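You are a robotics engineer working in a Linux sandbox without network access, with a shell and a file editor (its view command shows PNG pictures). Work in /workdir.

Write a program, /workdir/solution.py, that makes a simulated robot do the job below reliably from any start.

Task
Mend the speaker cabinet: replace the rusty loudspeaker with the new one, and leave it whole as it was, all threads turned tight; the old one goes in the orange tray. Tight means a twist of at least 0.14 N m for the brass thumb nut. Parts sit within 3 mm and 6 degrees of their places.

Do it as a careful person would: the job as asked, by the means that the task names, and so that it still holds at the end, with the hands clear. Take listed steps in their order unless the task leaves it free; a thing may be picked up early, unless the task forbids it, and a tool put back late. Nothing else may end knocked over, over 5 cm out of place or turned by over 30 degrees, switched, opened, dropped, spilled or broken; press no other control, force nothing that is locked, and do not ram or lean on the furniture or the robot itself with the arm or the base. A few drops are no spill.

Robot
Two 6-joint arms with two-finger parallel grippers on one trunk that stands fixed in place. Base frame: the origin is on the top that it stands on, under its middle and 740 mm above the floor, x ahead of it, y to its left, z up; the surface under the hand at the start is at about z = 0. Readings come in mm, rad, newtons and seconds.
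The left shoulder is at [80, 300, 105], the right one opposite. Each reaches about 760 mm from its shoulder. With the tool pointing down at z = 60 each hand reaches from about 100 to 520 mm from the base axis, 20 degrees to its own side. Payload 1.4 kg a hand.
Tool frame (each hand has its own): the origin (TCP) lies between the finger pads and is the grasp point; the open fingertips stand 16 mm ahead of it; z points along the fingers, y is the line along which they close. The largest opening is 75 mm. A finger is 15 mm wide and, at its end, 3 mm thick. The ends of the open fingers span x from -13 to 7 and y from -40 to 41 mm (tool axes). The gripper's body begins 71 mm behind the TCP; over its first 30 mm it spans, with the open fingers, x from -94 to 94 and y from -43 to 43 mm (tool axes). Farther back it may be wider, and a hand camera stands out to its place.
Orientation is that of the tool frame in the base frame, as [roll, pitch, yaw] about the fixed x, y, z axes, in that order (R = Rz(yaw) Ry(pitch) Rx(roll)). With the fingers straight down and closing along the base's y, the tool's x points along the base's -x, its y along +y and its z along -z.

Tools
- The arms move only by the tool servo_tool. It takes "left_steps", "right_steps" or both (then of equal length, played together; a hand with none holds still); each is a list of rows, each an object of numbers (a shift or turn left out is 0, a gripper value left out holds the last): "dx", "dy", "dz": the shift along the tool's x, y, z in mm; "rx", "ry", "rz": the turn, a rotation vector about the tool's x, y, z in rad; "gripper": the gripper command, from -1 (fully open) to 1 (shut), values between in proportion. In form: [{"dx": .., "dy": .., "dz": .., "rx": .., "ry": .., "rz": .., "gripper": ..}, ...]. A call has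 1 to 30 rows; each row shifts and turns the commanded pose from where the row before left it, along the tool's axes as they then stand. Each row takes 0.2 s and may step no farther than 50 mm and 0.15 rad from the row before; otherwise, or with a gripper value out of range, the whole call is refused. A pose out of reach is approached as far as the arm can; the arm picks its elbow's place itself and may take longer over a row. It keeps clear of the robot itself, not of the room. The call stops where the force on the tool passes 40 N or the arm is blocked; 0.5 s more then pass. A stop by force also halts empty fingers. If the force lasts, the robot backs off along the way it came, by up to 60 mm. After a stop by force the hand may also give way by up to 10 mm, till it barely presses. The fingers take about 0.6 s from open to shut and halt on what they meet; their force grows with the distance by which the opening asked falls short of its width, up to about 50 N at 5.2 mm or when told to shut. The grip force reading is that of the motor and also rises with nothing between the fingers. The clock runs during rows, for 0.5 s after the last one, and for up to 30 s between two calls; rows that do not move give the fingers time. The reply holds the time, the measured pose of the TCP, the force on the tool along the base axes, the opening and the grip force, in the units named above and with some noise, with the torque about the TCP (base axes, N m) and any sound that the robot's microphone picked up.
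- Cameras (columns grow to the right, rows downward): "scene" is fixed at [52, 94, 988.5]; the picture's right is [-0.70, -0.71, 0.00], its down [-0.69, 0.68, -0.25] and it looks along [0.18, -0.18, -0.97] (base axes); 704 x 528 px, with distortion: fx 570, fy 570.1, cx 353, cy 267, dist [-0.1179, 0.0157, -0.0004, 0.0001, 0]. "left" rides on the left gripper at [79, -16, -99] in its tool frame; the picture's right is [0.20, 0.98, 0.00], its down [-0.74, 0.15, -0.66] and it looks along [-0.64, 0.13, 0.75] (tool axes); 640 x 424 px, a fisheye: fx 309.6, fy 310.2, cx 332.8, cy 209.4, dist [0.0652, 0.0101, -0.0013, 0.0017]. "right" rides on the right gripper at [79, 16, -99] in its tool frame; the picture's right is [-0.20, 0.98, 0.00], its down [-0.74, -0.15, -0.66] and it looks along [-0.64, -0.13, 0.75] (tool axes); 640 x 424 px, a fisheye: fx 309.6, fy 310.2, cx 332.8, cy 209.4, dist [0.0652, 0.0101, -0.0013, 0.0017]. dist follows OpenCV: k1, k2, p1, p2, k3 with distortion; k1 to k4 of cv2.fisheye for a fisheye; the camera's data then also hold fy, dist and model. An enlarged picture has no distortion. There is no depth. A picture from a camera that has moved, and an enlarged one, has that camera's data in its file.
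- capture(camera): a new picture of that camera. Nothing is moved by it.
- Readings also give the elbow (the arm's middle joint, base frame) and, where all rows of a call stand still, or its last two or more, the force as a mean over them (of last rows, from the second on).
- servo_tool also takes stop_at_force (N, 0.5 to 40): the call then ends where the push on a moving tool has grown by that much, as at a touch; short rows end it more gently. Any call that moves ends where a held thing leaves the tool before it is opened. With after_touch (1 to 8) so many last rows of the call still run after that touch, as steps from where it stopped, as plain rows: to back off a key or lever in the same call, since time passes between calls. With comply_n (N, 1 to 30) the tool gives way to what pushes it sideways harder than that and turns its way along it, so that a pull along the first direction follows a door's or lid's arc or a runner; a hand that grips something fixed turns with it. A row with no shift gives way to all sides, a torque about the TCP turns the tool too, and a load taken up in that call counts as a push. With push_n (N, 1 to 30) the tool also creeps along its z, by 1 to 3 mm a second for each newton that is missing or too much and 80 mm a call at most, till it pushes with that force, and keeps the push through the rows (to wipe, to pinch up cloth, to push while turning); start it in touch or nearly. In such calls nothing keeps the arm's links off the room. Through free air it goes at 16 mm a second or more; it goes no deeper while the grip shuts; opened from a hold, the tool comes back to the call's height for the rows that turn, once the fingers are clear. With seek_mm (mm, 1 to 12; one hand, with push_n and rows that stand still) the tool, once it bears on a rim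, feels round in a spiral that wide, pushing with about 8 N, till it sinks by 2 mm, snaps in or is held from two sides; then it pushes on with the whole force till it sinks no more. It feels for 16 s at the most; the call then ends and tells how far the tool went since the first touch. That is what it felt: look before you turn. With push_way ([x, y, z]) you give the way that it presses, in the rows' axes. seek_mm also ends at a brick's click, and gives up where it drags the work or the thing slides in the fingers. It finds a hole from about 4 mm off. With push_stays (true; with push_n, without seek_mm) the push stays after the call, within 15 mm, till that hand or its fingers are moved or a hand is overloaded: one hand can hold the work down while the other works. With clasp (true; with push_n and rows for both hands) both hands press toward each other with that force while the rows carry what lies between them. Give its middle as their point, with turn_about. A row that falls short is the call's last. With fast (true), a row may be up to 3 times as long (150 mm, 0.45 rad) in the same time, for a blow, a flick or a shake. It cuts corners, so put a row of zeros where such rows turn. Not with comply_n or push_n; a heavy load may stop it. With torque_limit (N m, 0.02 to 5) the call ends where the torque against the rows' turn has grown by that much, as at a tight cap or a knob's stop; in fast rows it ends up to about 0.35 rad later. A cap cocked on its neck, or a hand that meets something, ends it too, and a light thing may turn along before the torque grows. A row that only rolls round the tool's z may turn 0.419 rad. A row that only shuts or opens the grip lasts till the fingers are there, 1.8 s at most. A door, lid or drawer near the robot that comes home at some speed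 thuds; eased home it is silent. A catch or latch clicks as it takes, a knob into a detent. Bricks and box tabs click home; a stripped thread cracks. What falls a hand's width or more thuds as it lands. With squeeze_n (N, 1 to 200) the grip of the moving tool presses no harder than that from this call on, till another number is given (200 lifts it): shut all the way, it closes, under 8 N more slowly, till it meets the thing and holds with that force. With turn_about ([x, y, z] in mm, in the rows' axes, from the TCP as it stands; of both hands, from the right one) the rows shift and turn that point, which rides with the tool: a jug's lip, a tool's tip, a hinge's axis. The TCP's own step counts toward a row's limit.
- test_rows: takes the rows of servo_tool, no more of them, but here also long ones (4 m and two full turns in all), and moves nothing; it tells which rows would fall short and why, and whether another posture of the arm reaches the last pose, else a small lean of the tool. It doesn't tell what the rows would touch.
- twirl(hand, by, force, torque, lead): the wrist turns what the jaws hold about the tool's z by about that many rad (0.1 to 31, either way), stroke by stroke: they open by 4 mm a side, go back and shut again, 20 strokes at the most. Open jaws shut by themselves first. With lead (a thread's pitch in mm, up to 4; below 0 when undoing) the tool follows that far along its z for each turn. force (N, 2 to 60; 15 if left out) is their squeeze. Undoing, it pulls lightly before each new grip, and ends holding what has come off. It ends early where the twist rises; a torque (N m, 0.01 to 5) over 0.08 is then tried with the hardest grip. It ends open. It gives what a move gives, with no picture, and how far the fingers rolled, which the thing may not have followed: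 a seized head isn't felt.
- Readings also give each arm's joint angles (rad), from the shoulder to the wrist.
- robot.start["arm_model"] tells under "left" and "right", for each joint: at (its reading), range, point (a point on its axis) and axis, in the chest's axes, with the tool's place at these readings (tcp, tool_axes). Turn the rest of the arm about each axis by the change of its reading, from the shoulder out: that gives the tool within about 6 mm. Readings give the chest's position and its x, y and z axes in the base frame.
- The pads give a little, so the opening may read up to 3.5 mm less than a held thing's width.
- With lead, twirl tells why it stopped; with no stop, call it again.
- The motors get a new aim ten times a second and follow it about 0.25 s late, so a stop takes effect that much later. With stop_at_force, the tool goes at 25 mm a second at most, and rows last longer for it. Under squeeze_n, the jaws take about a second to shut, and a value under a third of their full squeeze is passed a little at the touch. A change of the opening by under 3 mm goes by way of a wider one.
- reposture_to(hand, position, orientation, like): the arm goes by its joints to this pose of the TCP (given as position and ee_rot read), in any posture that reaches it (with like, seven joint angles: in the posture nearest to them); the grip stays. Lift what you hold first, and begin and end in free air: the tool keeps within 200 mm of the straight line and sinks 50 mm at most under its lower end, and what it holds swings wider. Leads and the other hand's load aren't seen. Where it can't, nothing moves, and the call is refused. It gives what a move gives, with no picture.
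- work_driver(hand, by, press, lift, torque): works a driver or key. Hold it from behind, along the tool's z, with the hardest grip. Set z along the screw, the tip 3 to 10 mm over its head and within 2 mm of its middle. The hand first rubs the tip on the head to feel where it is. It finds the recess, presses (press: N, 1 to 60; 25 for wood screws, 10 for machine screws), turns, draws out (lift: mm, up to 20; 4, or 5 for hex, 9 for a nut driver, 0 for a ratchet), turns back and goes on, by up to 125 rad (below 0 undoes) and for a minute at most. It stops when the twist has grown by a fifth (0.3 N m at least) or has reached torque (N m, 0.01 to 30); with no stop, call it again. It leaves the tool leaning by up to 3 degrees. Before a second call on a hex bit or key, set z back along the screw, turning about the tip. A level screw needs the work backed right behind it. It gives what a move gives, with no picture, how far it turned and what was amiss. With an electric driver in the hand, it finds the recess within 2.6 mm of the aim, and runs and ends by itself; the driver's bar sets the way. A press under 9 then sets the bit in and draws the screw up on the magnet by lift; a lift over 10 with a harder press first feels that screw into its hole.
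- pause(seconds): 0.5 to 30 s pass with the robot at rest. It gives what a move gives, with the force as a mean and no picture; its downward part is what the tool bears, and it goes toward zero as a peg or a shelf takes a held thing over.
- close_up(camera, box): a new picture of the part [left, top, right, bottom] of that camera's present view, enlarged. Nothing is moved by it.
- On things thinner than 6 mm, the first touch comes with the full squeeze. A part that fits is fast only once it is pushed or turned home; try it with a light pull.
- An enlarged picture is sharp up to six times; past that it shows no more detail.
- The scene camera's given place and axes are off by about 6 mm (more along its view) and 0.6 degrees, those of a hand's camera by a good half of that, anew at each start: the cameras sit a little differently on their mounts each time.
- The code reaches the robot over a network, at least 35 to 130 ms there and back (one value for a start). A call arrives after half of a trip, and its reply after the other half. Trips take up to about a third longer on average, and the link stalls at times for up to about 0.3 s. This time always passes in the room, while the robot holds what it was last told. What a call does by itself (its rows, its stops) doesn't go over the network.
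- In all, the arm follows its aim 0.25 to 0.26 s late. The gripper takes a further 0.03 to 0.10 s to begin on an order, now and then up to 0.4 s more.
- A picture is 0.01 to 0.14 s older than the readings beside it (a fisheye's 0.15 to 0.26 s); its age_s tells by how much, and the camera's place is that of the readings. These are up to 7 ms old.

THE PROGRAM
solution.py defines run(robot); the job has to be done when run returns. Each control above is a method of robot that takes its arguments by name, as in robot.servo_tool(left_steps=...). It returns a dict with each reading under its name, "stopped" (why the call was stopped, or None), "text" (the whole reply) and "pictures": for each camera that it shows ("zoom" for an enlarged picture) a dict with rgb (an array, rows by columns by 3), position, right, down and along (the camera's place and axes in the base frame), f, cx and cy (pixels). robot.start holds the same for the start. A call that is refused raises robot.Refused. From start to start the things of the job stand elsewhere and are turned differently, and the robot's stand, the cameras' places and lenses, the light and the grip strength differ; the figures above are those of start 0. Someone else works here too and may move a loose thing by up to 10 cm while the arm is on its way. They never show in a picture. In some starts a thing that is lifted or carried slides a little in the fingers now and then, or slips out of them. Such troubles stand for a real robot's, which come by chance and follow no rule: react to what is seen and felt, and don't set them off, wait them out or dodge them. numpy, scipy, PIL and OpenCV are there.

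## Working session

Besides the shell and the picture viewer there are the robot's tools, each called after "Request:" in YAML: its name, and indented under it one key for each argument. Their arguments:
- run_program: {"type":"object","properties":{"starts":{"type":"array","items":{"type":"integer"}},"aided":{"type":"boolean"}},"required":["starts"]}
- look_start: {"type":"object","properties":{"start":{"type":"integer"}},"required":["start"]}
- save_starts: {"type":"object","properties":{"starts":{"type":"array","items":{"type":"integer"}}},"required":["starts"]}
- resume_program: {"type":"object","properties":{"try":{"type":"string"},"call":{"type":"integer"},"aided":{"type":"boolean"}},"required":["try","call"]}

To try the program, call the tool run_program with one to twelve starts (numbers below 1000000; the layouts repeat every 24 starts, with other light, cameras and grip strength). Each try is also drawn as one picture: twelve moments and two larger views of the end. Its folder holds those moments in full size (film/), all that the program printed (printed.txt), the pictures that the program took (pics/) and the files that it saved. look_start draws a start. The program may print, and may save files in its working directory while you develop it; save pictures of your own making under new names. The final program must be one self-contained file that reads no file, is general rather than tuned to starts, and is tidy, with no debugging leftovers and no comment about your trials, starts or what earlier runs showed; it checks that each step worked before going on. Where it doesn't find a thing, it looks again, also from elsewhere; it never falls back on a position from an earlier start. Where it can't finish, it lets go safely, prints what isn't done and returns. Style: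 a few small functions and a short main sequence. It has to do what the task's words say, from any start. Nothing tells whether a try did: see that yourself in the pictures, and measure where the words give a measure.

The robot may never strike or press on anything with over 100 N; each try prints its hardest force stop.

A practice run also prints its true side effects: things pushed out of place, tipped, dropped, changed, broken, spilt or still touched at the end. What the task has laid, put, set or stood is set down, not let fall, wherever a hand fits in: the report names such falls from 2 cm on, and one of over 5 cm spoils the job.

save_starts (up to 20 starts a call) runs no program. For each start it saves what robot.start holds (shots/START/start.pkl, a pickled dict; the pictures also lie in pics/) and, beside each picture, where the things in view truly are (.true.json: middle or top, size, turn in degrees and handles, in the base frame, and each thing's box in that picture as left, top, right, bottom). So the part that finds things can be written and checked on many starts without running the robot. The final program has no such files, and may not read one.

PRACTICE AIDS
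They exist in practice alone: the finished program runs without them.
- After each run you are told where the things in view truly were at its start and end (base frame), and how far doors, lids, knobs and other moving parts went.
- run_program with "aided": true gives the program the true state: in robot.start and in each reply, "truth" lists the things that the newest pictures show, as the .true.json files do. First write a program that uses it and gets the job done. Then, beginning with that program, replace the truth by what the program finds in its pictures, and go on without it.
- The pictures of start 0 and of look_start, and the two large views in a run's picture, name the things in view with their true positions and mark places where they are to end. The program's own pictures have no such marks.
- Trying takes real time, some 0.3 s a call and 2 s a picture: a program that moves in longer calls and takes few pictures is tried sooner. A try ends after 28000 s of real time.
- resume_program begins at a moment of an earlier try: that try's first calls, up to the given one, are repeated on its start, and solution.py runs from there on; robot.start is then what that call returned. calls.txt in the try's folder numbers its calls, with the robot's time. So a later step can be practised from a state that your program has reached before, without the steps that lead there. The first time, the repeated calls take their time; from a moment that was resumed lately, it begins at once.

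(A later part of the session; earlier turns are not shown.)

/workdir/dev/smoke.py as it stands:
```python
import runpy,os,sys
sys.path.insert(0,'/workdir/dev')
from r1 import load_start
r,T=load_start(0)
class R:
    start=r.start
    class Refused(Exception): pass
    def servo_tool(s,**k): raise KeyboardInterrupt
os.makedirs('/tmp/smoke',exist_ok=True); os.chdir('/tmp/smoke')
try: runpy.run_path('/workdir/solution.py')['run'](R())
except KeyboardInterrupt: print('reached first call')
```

```bash
cd /workdir/dev; sed -n 391,747p job.py; cat hook.py toss.py
```

```text
            free &= other.distance(TABLE) > 0
        clearance = CELL * cv2.distanceTransform(np.pad(np.uint8(free), 1), cv2.DIST_L2, 5)[1:-1, 1:-1]
        reach = np.hypot(*np.moveaxis(TABLE[..., :2] - self.arm.pivots[0, :2], -1, 0))
        cost = 0.04 * np.hypot(*np.moveaxis(TABLE[..., :2] - self.cabinet.pose[:2, 3], -1, 0)) + 0.4 * np.maximum(abs(reach - 260) - 85, 0)
        cost += np.maximum(self.wall + 125 - TABLE[..., 1], 0) + np.maximum(170 - np.hypot(TABLE[..., 0], TABLE[..., 1]), 0)
        options = []
        for yaw in yaw_of(self.cabinet.pose) + np.array([0, -0.5, 0.5, -1, 1, 1.57] if any(thing.half) else [0]):
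            spine = np.outer(np.linspace(-1, 1, 7), (np.cos(yaw), np.sin(yaw))) * thing.half[0] / CELL
            least = np.min([np.roll(clearance, np.int32(np.round(step)), (0, 1)) for step in spine], 0) - thing.radius - thing.half[1]
            merit = np.where(least > 12, np.minimum(least, 38) - cost, -np.inf)
            options.append((merit.max(), flat(TABLE[np.unravel_index(merit.argmax(), merit.shape)], yaw)))
        merit, frame = max(options, key=lambda option: option[0])
        if merit < -60:
            raise Trouble("there is no free place for the %s" % thing.name)
        return Place(None, [frame @ turn for turn in turned((0, 0, 0), 2 if any(thing.half) else 8)], 8, 2.5, 15)


# ---------------------------------------------------------------- handling

def line_up(bench, anchor, relative, within):
    """Bring the hand to a pose in a thing's frame, moving and looking in turn."""
    arm = bench.arm
    for _ in range(8):
        if bench.move(anchor.frame() @ relative, 10, stop_at_force=18) or arm.push() > 20:
            arm.move(raised(arm.hand(), 8))
            raise Upset("something is in the way at the %s" % anchor.name)
        if bench.see(anchor) > 6:
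            raise Upset("the %s has moved" % anchor.name)
        miss = gap(arm.hand(), anchor.frame() @ relative)
        if np.linalg.norm(miss[:3] * (1, 1, 0.5)) < within:
            return
    if np.linalg.norm(miss[:3]) > within + 2:
        raise Upset("the hand doesn't get to the %s" % anchor.name)


def access(bench, thing, frame, grasp):
    """The hand's room with a thing at this pose, and on the way up from there."""
    lifted = raised(frame, max(CLEAR - thing.lowest(frame), 0))
    return min(bench.room(at @ grasp, thing.across(grasp) + PLAY, thing) + bonus for at, bonus in ((frame, 0), (lifted, 10)))


def choose_grasp(bench, thing, place):
    """The grasp with the most room where the thing is and where it goes; failing that, one that rights it most."""
    plans = []
    for lean in (0, 0.1, 0.2, 0.3, 0.42, 0.55, -0.2, -0.4, 0.75, -0.6):
        options = []
        for grasp in thing.grasps(lean):
            hand, here = thing.frame() @ grasp, access(bench, thing, thing.frame(), grasp)
            failures = sum(abs(gap(hand, tried) / np.repeat((15, 0.3), 3)).max() < 1 for tried in bench.failed)
            merit = min(here, 15) + 0.01 * here + 2 * min(here - 5, 0) - 15 * skew(grasp) - 25 * abs(hand[2, 1]) - 6 * failures
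            if here > -4:
                options.append((merit, here, grasp))
        for merit, here, grasp in sorted(options, key=lambda option: -option[0])[:3]:
            there = max(access(bench, thing, place.frame() @ goal, grasp) for goal in place.poses)
            plans.append((grasp, merit - np.clip(min(here, 15) - there, 0, 25)))
        if plans and best(plans)[1] > 13 - 15 * lean and not thing.astray:
            break
    if not plans:
        raise Trouble("there is no room to take the %s" % thing.name)
    return best(plans)[0]


def close_on(arm, thing, width, squeeze):
    arm.grip(0, squeeze_n=squeeze)
    if abs(arm.opening() - width + 0.5) > 3:
        arm.grip(width + PLAY)
        raise Upset("the %s isn't well between the fingers" % thing.name)


def pick(bench, thing, grasp):
    arm = bench.arm
    arm.grip(thing.across(grasp) + PLAY)
    bench.travel(thing.frame() @ grasp)
    if bench.see(thing) > 10:
        raise Upset("the %s has moved" % thing.name)
    bench.failed.append(thing.frame() @ grasp)
    way = way_out(thing.frame() @ grasp) @ thing.frame()[:3, :3]
    line_up(bench, thing, pose(way * (thing.height + 7 + 8 * thing.astray)) @ grasp, 2)
    line_up(bench, thing, grasp, 1)
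    hold = inverse(arm.hand()) @ thing.frame()
    close_on(arm, thing, thing.across(grasp), 45)
    bench.held, bench.gripped = thing, arm.opening()
    bench.hold = pose((0, inverse(grasp)[1, 3] - hold[1, 3], 0)) @ hold
    start, inside = arm.hand(), bench.cabinet.covers(thing.pose)
    seated = inverse(bench.cabinet.pose) @ start
    for rise in (9, 27):
        stuck = bench.move(raised(start, rise), 3, stop_at_force=16)
        if inside:
            bench.spot(bench.cabinet, bench.view(), 0)
        if stuck or gap(bench.cabinet.pose @ seated, arm.hand())[2] < rise - (5.5 if thing in bench.nuts else 9.5):
            lower(bench, start)
            let_go(bench)
            raise Upset("the %s doesn't come up" % thing.name)
    bench.failed.pop()


def check_hold(bench):
    """Whether the thing shows in the fingers; notes how it sits there."""
    thing, hand, results = bench.held, bench.arm.hand(), []
    view, axes = bench.close_up(thing, hand @ bench.hold), inverse(bench.hold) @ pose((0, 0, thing.depth))
    for x, z, tilt in [(0, 0, 0), (0, 4, 0), (4, 0, 0), (-4, 0, 0), (0, 0, 0.15), (0, 0, -0.15), (0, 8, 0), (0, 0, 0.35), (0, 0, -0.35)]:
        guess = hand @ bench.hold @ axes @ pose((x, 0, z), (0, tilt, 0)) @ inverse(axes)
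        results.append(fit([view], guess, thing.outline, [3, 0.3, 3, 0.003, 0.06, 0.006], 20, axes))
        if results[-1][1] > thing.sure + 0.15:
            break
    frame, score = best(results)
    if score > thing.sure - 0.1:
        bench.hold = inverse(hand) @ frame
    return score > thing.sure - 0.1


def lower(bench, target):
    """Go down toward a pose in small steps until the load is taken off the hand."""
    arm, pushes = bench.arm, []
    for height in np.arange(arm.hand()[2, 3] - target[2, 3] - 3, -10, -3):
        bench.move(raised(target, height), 2.5)
        pushes.append(arm.push())
        if arm.hand()[2, 3] - target[2, 3] - height > 5.5 or pushes[-1] > min(np.median(pushes), 2) + 6.5:
            return


def let_go(bench):
    """Ease off, open and rise."""
    arm, thing = bench.arm, bench.held
    thing.pose, bench.held, bench.dropped = arm.hand() @ bench.hold, None, None
    thing.astray = thing.pose[2, 2] < 0.99
    for _ in range(6):
        arm.move(raised(arm.hand(), 1.2))
        if arm.push() < 5:
            break
    arm.grip(bench.gripped + PLAY)
    arm.move(pose(way_out(arm.hand()) * (thing.height + 10 + 8 * thing.astray)) @ arm.hand(), 8)


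def choose_goal(bench, place):
    """The held thing's pose at a place, with the room there; on the table it may stay tilted, to tip over by itself."""
    thing, grasp, options = bench.held, inverse(bench.hold), []
    x, y, z = grasp[2, :3]
    for most in (0.3, 0.55, 0.75) if place.base is None else [np.inf]:
        lean, roll = np.clip((np.arctan2(-x, -z) * (abs(y) < 0.9), np.arcsin(y)), -0.8 * most, (most, 0.8 * most))
        up = grasp[:3, :3] @ (-np.sin(lean) * np.cos(roll), np.sin(roll), -np.cos(lean) * np.cos(roll))
        tilt = pose(turn=np.cross(up, UP) / np.sinc(np.arccos(min(up[2], 1)) / np.pi))
        for goal in place.poses:
            goal = goal @ raised(tilt, -thing.lowest(tilt))
            room = access(bench, thing, place.frame() @ goal, grasp)
            options.append(((goal, room), min(room, 8) + 0.1 * room - 15 * np.linalg.norm(turn_of(tilt))))
    return best(options)[0]


def put(bench, place):
    """Carry the held thing to a place and set it down there."""
    arm, thing = bench.arm, bench.held
    bench.move(bench.clear(arm.hand()), 10)
    check_hold(bench)
    goal, room = choose_goal(bench, place)
    if place.base is not None and (room < -6 or skew(inverse(bench.hold)) > 0.62):
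        put(bench, bench.parking(thing))
        raise Upset("the %s has to be taken anew" % thing.name)
    bench.travel(place.frame() @ goal @ inverse(bench.hold))
    if place.base is None:
        thing.pose = place.poses[0]
        if (bench.map_table(bench.view()) & (thing.distance(TABLE) < 10)).sum() > 12:
            bench.bare &= thing.distance(TABLE) > 10
            raise Upset("the place for the %s is taken" % thing.name)
    elif bench.see(place.base) > 10:
        bench.travel(place.frame() @ goal @ inverse(bench.hold))
    for x, y in [(0, 0), (0, 0), (1.2, 0), (-1.2, 0), (0, 1.2), (0, -1.2)]:
        if not check_hold(bench) and place.base is not None:
            raise Upset("the %s doesn't show in the fingers" % thing.name)
        relative = pose((x, y, 0)) @ goal @ inverse(bench.hold)
        if place.base is None:
            bench.move(raised(relative, place.entry + 6), 15, stop_at_force=18)
        else:
            line_up(bench, place.base, raised(relative, max(place.entry, 76 - goal[2, 3]) + 3), 2)
            line_up(bench, place.base, raised(relative, place.entry), place.aim)
        lower(bench, place.frame() @ relative)
        if place.base is not None:
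            bench.spot(place.base, bench.view(), 0)
        if gap(place.frame() @ relative, arm.hand())[2] < min(place.within, 6):
            return let_go(bench)
        bench.move(raised(arm.hand(), place.entry + 3), 5)
    raise Upset("the %s doesn't go into its place" % thing.name)


def arrived(thing, place):
    miss = gap(place.frame() @ place.poses[0], thing.pose)
    return np.linalg.norm(miss[:2]) < place.within and miss[2] < 5 and not thing.astray


def bring(bench, thing, place):
    """Take a thing to a place and see that it is there."""
    if bench.held is not thing:
        bench.find(thing)
        if arrived(thing, place) and bench.dropped is not thing:
            return
        pick(bench, thing, choose_grasp(bench, thing, place))
    put(bench, place)
    if place.base is not None:
        bench.spot(place.base, bench.view())
    if not (bench.spot(thing, bench.view()) and arrived(thing, place)):
        thing.astray = True
        raise Upset("the %s doesn't sit in its place" % thing.name)


def park(bench, thing):
    bring(bench, thing, bench.parking(thing))


# ---------------------------------------------------------------- the thumb nuts

PITCH, SWEEP = 0.8, 1.4


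def on_stud(bench, x, height, angle):
    """The hand's pose, in the cabinet's frame, for a nut at this height; `angle` counts from the arm's bearing."""
    frame = bench.cabinet.pose
    return hanging((x, 0, height + 17.5), bench.arm.bearing(apply(frame, (x, 0, 0))) - yaw_of(frame) + angle)


def nut_height(bench, nut, x):
    """See the cabinet and the nut on its stud; returns how high the nut stands."""
    view = bench.view()
    if not bench.spot(bench.cabinet, view):
        raise Upset("the cabinet isn't where it was")
    frame = bench.cabinet.pose
    guess = frame @ flat((x, 0, (inverse(frame) @ nut.pose)[2, 3]))
    found, score = fit([view], guess, nut_outline, [0.6, 0.6, 3, 0.003, 0.003, 1e-4], 9)
    if score < nut.sure - 0.1:
        raise Upset("the thumb nut doesn't show on its stud")
    nut.pose = found
    return (inverse(frame) @ found)[2, 3]


def take_nut(bench, nut, x, angle, squeeze):
    """Swing the open hand round to an angle and grip the nut there; returns the nut's height."""
    arm, cabinet = bench.arm, bench.cabinet
    height = (inverse(cabinet.pose) @ nut.pose)[2, 3]
    arm.grip(34)
    if np.linalg.norm(gap(arm.hand(), nut.pose)[:3]) > 22:
        bench.travel(cabinet.pose @ on_stud(bench, x, height, angle))
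        line_up(bench, cabinet, on_stud(bench, x, height + 22, angle), 1.5)
    target = cabinet.frame() @ on_stud(bench, x, height, angle)
    arm.follow(arm.arc(arm.hand(), target, 8, 0.35), fast=True)
    height = nut_height(bench, nut, x)
    for _ in range(4):
        target = cabinet.frame() @ on_stud(bench, x, height, angle)
        if np.linalg.norm(gap(arm.hand(), target)[:3] * (1, 1, 0.6)) < 0.9:
            break
        arm.move(target)
    close_on(arm, nut, nut.width, squeeze)
    return height


def stroke(bench, x, start, end, rise, **options):
    arm, frame = bench.arm, bench.cabinet.frame()
    height = (inverse(frame) @ arm.hand())[2, 3] - 17.5
    return arm.follow(arm.arc(frame @ on_stud(bench, x, height, start), frame @ on_stud(bench, x, height + rise, end), 8, 0.28), fast=True, **options)


def unscrew(bench, nut, x):
    """Turn a nut up to the thread's end, and some strokes more."""
    for count in range(max(round((THREAD_END - nut.pose[2, 3]) / PITCH * np.pi / SWEEP) + 3, 6)):
        take_nut(bench, nut, x, -SWEEP, 50 if count % 4 == 0 else 30)
        stroke(bench, x, -SWEEP, SWEEP, 2.5)
    bench.arm.grip(34)


def tighten(bench, nut, x, drag):
    """Turn on slowly, reading the twist; returns the most that the nut bore beyond the wrist's own drag."""
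    arm, twists = bench.arm, [0, 0]
    take_nut(bench, nut, x, SWEEP, 50)
    frame = bench.cabinet.frame()
    height = (inverse(frame) @ arm.hand())[2, 3] - 17.5
    for angle in SWEEP - 0.05 * np.arange(1, 26):
        arm.move(frame @ on_stud(bench, x, height, angle))
        twists.append(arm.twist() - drag)
        if np.mean(twists[-3:]) > 0.24:
            break
    return np.convolve(twists, np.ones(3) / 3).max()


def screw_down(bench, nut, x):
    heights, drags = [], [0.07]
    while len(heights) < 13 or len(heights) < 30 and np.mean(heights[-3:]) < np.mean(heights[:3]) - 1.2:
        heights.append(take_nut(bench, nut, x, SWEEP, 30))
        if not stroke(bench, x, SWEEP, -SWEEP, -1.5, torque_limit=0.12):
            drags.append(bench.arm.twist())
        elif (heights[-1] < NUT_SEAT + 2.5 or len(heights) > 13) and tighten(bench, nut, x, np.median(drags)) > 0.19:
            bench.arm.grip(34)
            return
    park(bench, nut)
    raise Upset("a thumb nut doesn't run down its thread")


def stud(bench, x):
    return Place(bench.cabinet, turned((x, 0, THREAD_END), 8), 10.5, 0.5, 4)


def take_off(bench, nut, x):
    if bench.held is not nut:
        bench.find(nut)
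        if arrived(nut, stud(bench, x)):
            unscrew(bench, nut, x)
    park(bench, nut)


def put_on(bench, nut, x):
    bring(bench, nut, stud(bench, x))
    screw_down(bench, nut, x)


# ---------------------------------------------------------------- the job

def persist(bench, step, *args):
    """Do a step, beginning it again after each upset, with the wrist turned another way."""
    for attempt, side in enumerate((0, 0, 0.8, -0.8, 0.4, -0.4, 1.2, -1.2, 0, 0.8, -0.8, 0)):
        bench.side = side
        try:
            if bench.held and attempt % 3 == 0:
                park(bench, bench.held)
            return step(bench, *args)
        except Upset as upset:
            print("Starting over:", upset)
    raise Trouble("it failed again and again")


def withdraw(bench):
    """Set down what is still held, on a free place or else straight below, and take the hand away."""
    arm = bench.arm
    with suppress(Trouble, arm.robot.Refused):
        if bench.held:
            put(bench, bench.parking(bench.held))
    with suppress(Trouble, arm.robot.Refused):
        if bench.held:
            lower(bench, raised(arm.hand(), -bench.held.lowest(arm.hand() @ bench.hold)))
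            let_go(bench)
        arm.grip(arm.opening() + PLAY)
        bench.travel(hanging((*MIDDLE, 150), 0, 0.1))


def run(robot):
    bench = Bench(robot)
    cabinet, nuts = bench.cabinet, list(zip(bench.nuts, STUDS))
    steps = [("look the table over", Bench.survey),
             *[("take off a thumb nut", take_off, *pair) for pair in nuts],
             ("take off the clamp bar", park, bench.bar),
             ("put the rusty loudspeaker in the tray", bring, bench.rusty, Place(bench.tray, turned(TRAY_FLOOR * UP, 8), 10, 2.5, 14)),
             ("seat the new loudspeaker", bring, bench.new, Place(cabinet, turned(FLOOR * UP, 6), 9, 0.8, 2.5)),
             ("put the clamp bar on", bring, bench.bar, Place(cabinet, turned(BAR_SEAT * UP, 1), 24.5, 0.6, 2.5)),
             *[("screw a thumb nut tight", put_on, *pair) for pair in nuts]]
    try:
        while steps:
            persist(bench, *steps[0][1:])
            steps.pop(0)
    except Exception as trouble:
        print("Stopped: %s. Not done: %s." % (trouble, "; ".join(step[0] for step in steps)))
    withdraw(bench)


# ================================================================ DEV ONLY
import pickle, sys, time, functools, traceback
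np.set_printoptions(precision=2, suppress=True, linewidth=220)
OUT = open('trace.txt', 'w'); LOG = []; STATE = {}; DEPTH = [0]; NPIC = [0]
def say(*a):
    r = STATE['bench'].arm.reply if 'bench' in STATE else {'t': 0}
    print('%6.1f %4d' % (r['t'], STATE.get('n', 0)), ' ' * DEPTH[0], *a, file=OUT, flush=True)
def short(a):
    if isinstance(a, Thing): return a.name.split()[0 if 'loud' in a.name else -1]
    if isinstance(a, (float, np.floating)): return round(float(a), 2)
    if isinstance(a, (int, str, bool)) or a is None: return a
    if isinstance(a, np.ndarray) and a.shape == (4, 4): return np.round(np.r_[a[:3, 3], np.degrees(yaw_of(a))], 1)
    if isinstance(a, Place): return 'Place%s' % short(a.poses[0])
    return ''
def traced(f, enter=True, extra=None):
    @functools.wraps(f)
    def g(*a, **k):
        if enter: say('>', f.__name__, *[short(x) for x in a[1:]])
        DEPTH[0] += 1
        try: r = f(*a, **k)
        except Exception as e:
            DEPTH[0] -= 1; say('!', f.__name__, e); raise
        DEPTH[0] -= 1
        if extra or not enter: say('<', f.__name__, *[short(x) for x in a[1:]], '=', short(r), extra(*a, r=r, **k) if extra else '')
        return r
    return g
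def true_of(thing):
    T = [t for t in STATE.get('truth', []) if thing.name in t['name'] and 'centre' in t]
    if not T or thing.pose is None: return ''
    t = min(T, key=lambda t: np.hypot(*(thing.pose[:2, 3] - t['centre'][:2])))
    return 'true %s %s tilt %s' % (t['centre'], t['yaw'], t['tilt'])
_fit = fit; FITS = []
def fit(views, guess, outline, *a, **k):
    f, s = _fit(views, guess, outline, *a, **k); FITS.append((outline.__name__, f, s))
    if len(views) == 1 and 'id' in views[0].pic: LOG.append(dict(id=views[0].pic['id'], camera=views[0].camera, hand=views[0].camera @ inverse(STATE['bench'].arm.mount), opening=STATE['bench'].arm.opening(), outline=outline.__name__, guess=guess, frame=f, score=s))
    return f, s
def scores():
    s = [round(float(f[2]), 2) for f in FITS]; FITS.clear(); return s[:12]
def force(b): r = b.arm.reply; return 'F %s Mz %s w %s %s' % (r['right_force'], r['right_moment'][2], r['right_gripper_width'], (r['stopped'] or '')[:70])
class Spy:
    def __init__(self, robot): self.r = robot; self.start = robot.start; self.Refused = robot.Refused
    def __getattr__(self, n):
        def call(**k):
            r = getattr(self.r, n)(**k); STATE['n'] = STATE.get('n', 0) + 1
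            if 'truth' in r and r['truth']: STATE['truth'] = r['truth']
            for p in r.get('pictures', {}).values(): p['id'] = STATE['n']
            if n == 'servo_tool':
                extra = [l for l in r['text'].split('\n') if not l.startswith(('left', 'right_', 'chest', 't:', 'right joints allow', 'stops so far'))]
                if extra and 'torque grew' not in extra[0]: say('*', extra, r['right_force'])
                STATE['fmax'] = max(STATE.get('fmax', 0), np.linalg.norm(r['right_force']))
            return r
        return call
_init = Bench.__init__
def init(self, robot): _init(self, robot); STATE['bench'] = self
Bench.__init__ = init
Bench.spot = traced(Bench.spot, False, lambda b, t, *a, r: '%s %s %s' % (scores(), short(t.pose), true_of(t)))
Bench.find = traced(Bench.find); Bench.survey = traced(Bench.survey, True, lambda b, r: 'wall %s green %s' % (b.wall, b.green))
Bench.travel = traced(Bench.travel, False, lambda b, t, r: '%s %s' % (gap(b.arm.hand(), b.clear(t))[:3], max(scores(), default='') if b.green is None else ''))
Arm.calibrate = traced(Arm.calibrate, False, lambda a, *x, r: '%s %s %s miss %.2f mount %s %s' % (np.degrees(a.errors[:6]), a.errors[6:9], short(r[0]), r[1], a.mount[:3, 3] - MOUNT_PLACE, scores()))
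Bench.parking = traced(Bench.parking, False)
line_up = traced(line_up, False, lambda b, an, rel, w, r: gap(b.arm.hand(), an.frame() @ rel) * [1, 1, 1, 57, 57, 57])
choose_grasp = traced(choose_grasp, False, lambda b, t, p, r: 'skew %.2f hand z %s y %s room %.0f' % (skew(r), (t.frame() @ r)[:3, 2], (t.frame() @ r)[:3, 1], access(b, t, t.frame(), r)))
choose_goal = traced(choose_goal, False, lambda b, p, r: '%s tilt %.2f room %.0f' % (short(r[0]), np.arccos(min(r[0][2, 2], 1)), r[1]))
Bench.hunt = traced(Bench.hunt, True, lambda b, t, r: '%s tilt %.0f astray %s %s' % (short(t.pose), np.degrees(np.arccos(min(t.pose[2, 2], 1))), t.astray, true_of(t)))
_askew = Bench.askew
def askew(self, thing, views, *a):
    t0 = time.process_time(); r = _askew(self, thing, views, *a); FITS.clear()
    say('askew', [v.pic['id'] for v in views], ['%s %.0f %.2f' % (f[:3, 3].round(), np.degrees(np.arccos(min(f[2, 2], 1))), m) for f, m in r[:2]], 'cpu %.1f' % (time.process_time() - t0)); return r
Bench.askew = askew
check_hold = traced(check_hold, False, lambda b, r: '%s %s tilt %s' % (scores(), b.hold[:3, 3], np.degrees(b.hold[:2, 2])))
pick = traced(pick, True, lambda b, *a, r: force(b)); put = traced(put); let_go = traced(let_go)
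_lower = lower
def lower(bench, target):
    L = []; m = bench.move
    def mv(t, *a, **k): m(t, *a, **k); L.append('%s%s' % (np.round(gap(target, bench.arm.hand())[:3], 1), bench.arm.push()))
    bench.move = mv
    try: _lower(bench, target)
    finally: del bench.move; say('lower', *L)
take_nut = traced(take_nut, False, lambda b, n, x, a, s, r: '%s %s %s %s' % (scores(), (inverse(b.cabinet.pose) @ b.arm.hand())[:3, 3], short(b.cabinet.pose), true_of(n)))
stroke = traced(stroke, False, lambda b, *a, r, **k: force(b))
_tighten = tighten
def tighten(bench, nut, x, drag):
    L = []; t = bench.arm.twist
    bench.arm.twist = lambda: (L.append(t()), L[-1])[1]
    try: return _tighten(bench, nut, x, drag)
    finally: del bench.arm.twist; say('tighten', drag, L)
_persist = persist
def persist(bench, step, *a):
    say('=====', step.__name__, *[short(x) for x in a]); SNAP.append((STATE.get('n', 0), step.__name__, snapshot(bench)))
    return _persist(bench, step, *a)
SNAP = []
def snapshot(b): return dict(errors=b.arm.errors, mount=b.arm.mount, poses=[t.pose for t in b.things], astray=[t.astray for t in b.things], bare=b.bare.copy(), wall=b.wall, green=b.green)
_spot = Bench.spot
def spot(self, thing, view, *a):
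    quiet = sys._getframe(1).f_code.co_name == 'nut_height'
    return (_spot.__wrapped__ if quiet else _spot)(self, thing, view, *a)
Bench.spot = spot
_run = run
def run(robot):
    t0 = time.time()
    try: _run(Spy(robot))
    except Exception: say(traceback.format_exc()); print(traceback.format_exc()[-600:])
    finally:
        say('end fmax', STATE.get('fmax'), 'real', round(time.time() - t0), 'cpu', round(time.process_time()))
        pickle.dump((LOG, SNAP), open('fits.pkl', 'wb'))

# ================================================================ DEV ONLY: things tossed on purpose
RNG = np.random.default_rng(int(time.time() * 1e3) % 100000 + __import__('os').getpid())
_call = Arm.call
def truth(b, thing):
    b.arm.robot.capture(camera='scene'); b.arm.robot.capture(camera='right')
    return [(t['centre'], np.round(apply(inverse(b.cabinet.pose), t['centre'])).tolist(), t['tilt']) for t in STATE['truth'] if thing.name in t['name']]
def call(self, rows, **o):
    b = STATE['bench']
    if STATE.get('drop') and b.held and sys._getframe(3).f_code.co_name == 'travel' and len(rows) < 30:
        STATE['drop'] = False; k = max(len(rows) - int(RNG.integers(1, 5)), 0); rows = [dict(r) for r in rows[:k + 1]]
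        rows[k]['gripper'] = float(np.clip(1 - (b.held.width + 20) / 37.5, -1, 1))
        _call(self, rows + [{}], **o); _call(self, [{'gripper': 1.0}, {}, {}])
        say('FELL', b.held.name, truth(b, b.held)); return 'dropped'
    return _call(self, rows, **o)
Arm.call = call
def take(bench, thing):
    if bench.held is not thing:
        bench.find(thing); pick(bench, thing, choose_grasp(bench, thing, bench.parking(thing)))
def run(robot):
    try:
        spy = Spy(robot); bench = Bench(spy); cabinet = bench.cabinet; arm = bench.arm
        persist(bench, Bench.survey)
        for thing, x in [*zip(bench.nuts, STUDS), (bench.bar, None)]:
            try:
                if x: bench.find(thing); unscrew(bench, thing, x)
                for trial in range(TOSSES[x is None]):
                    persist(bench, take, thing)
                    at = apply(cabinet.pose, (RNG.uniform(-90, 90), RNG.uniform(-65, 65) * (1 if x else 1.6), 0))
                    STATE['drop'] = True; t0 = arm.reply['t']
                    try: bench.travel(hanging((*at[:2], 60), arm.bearing(at) + RNG.uniform(-1, 1) * (1 if x else 1.7)))
                    except Upset: pass
                    persist(bench, park, thing)
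                    say('RESULT ok', thing.name, round(arm.reply['t'] - t0), truth(bench, thing))
            except Trouble as e:
                say('RESULT fail', thing.name, e, truth(bench, thing)); withdraw(bench)
    except Exception: say(traceback.format_exc())
    finally:
        say('end fmax', STATE.get('fmax')); pickle.dump((LOG, SNAP), open('fits.pkl', 'wb'))
TOSSES = (2, 2)
```

```bash
cd /workdir/dev; ./mk core.py job.py hook.py toss.py && timeout 300 python3 smoke.py | tail -5
```

```text
reached first call
```

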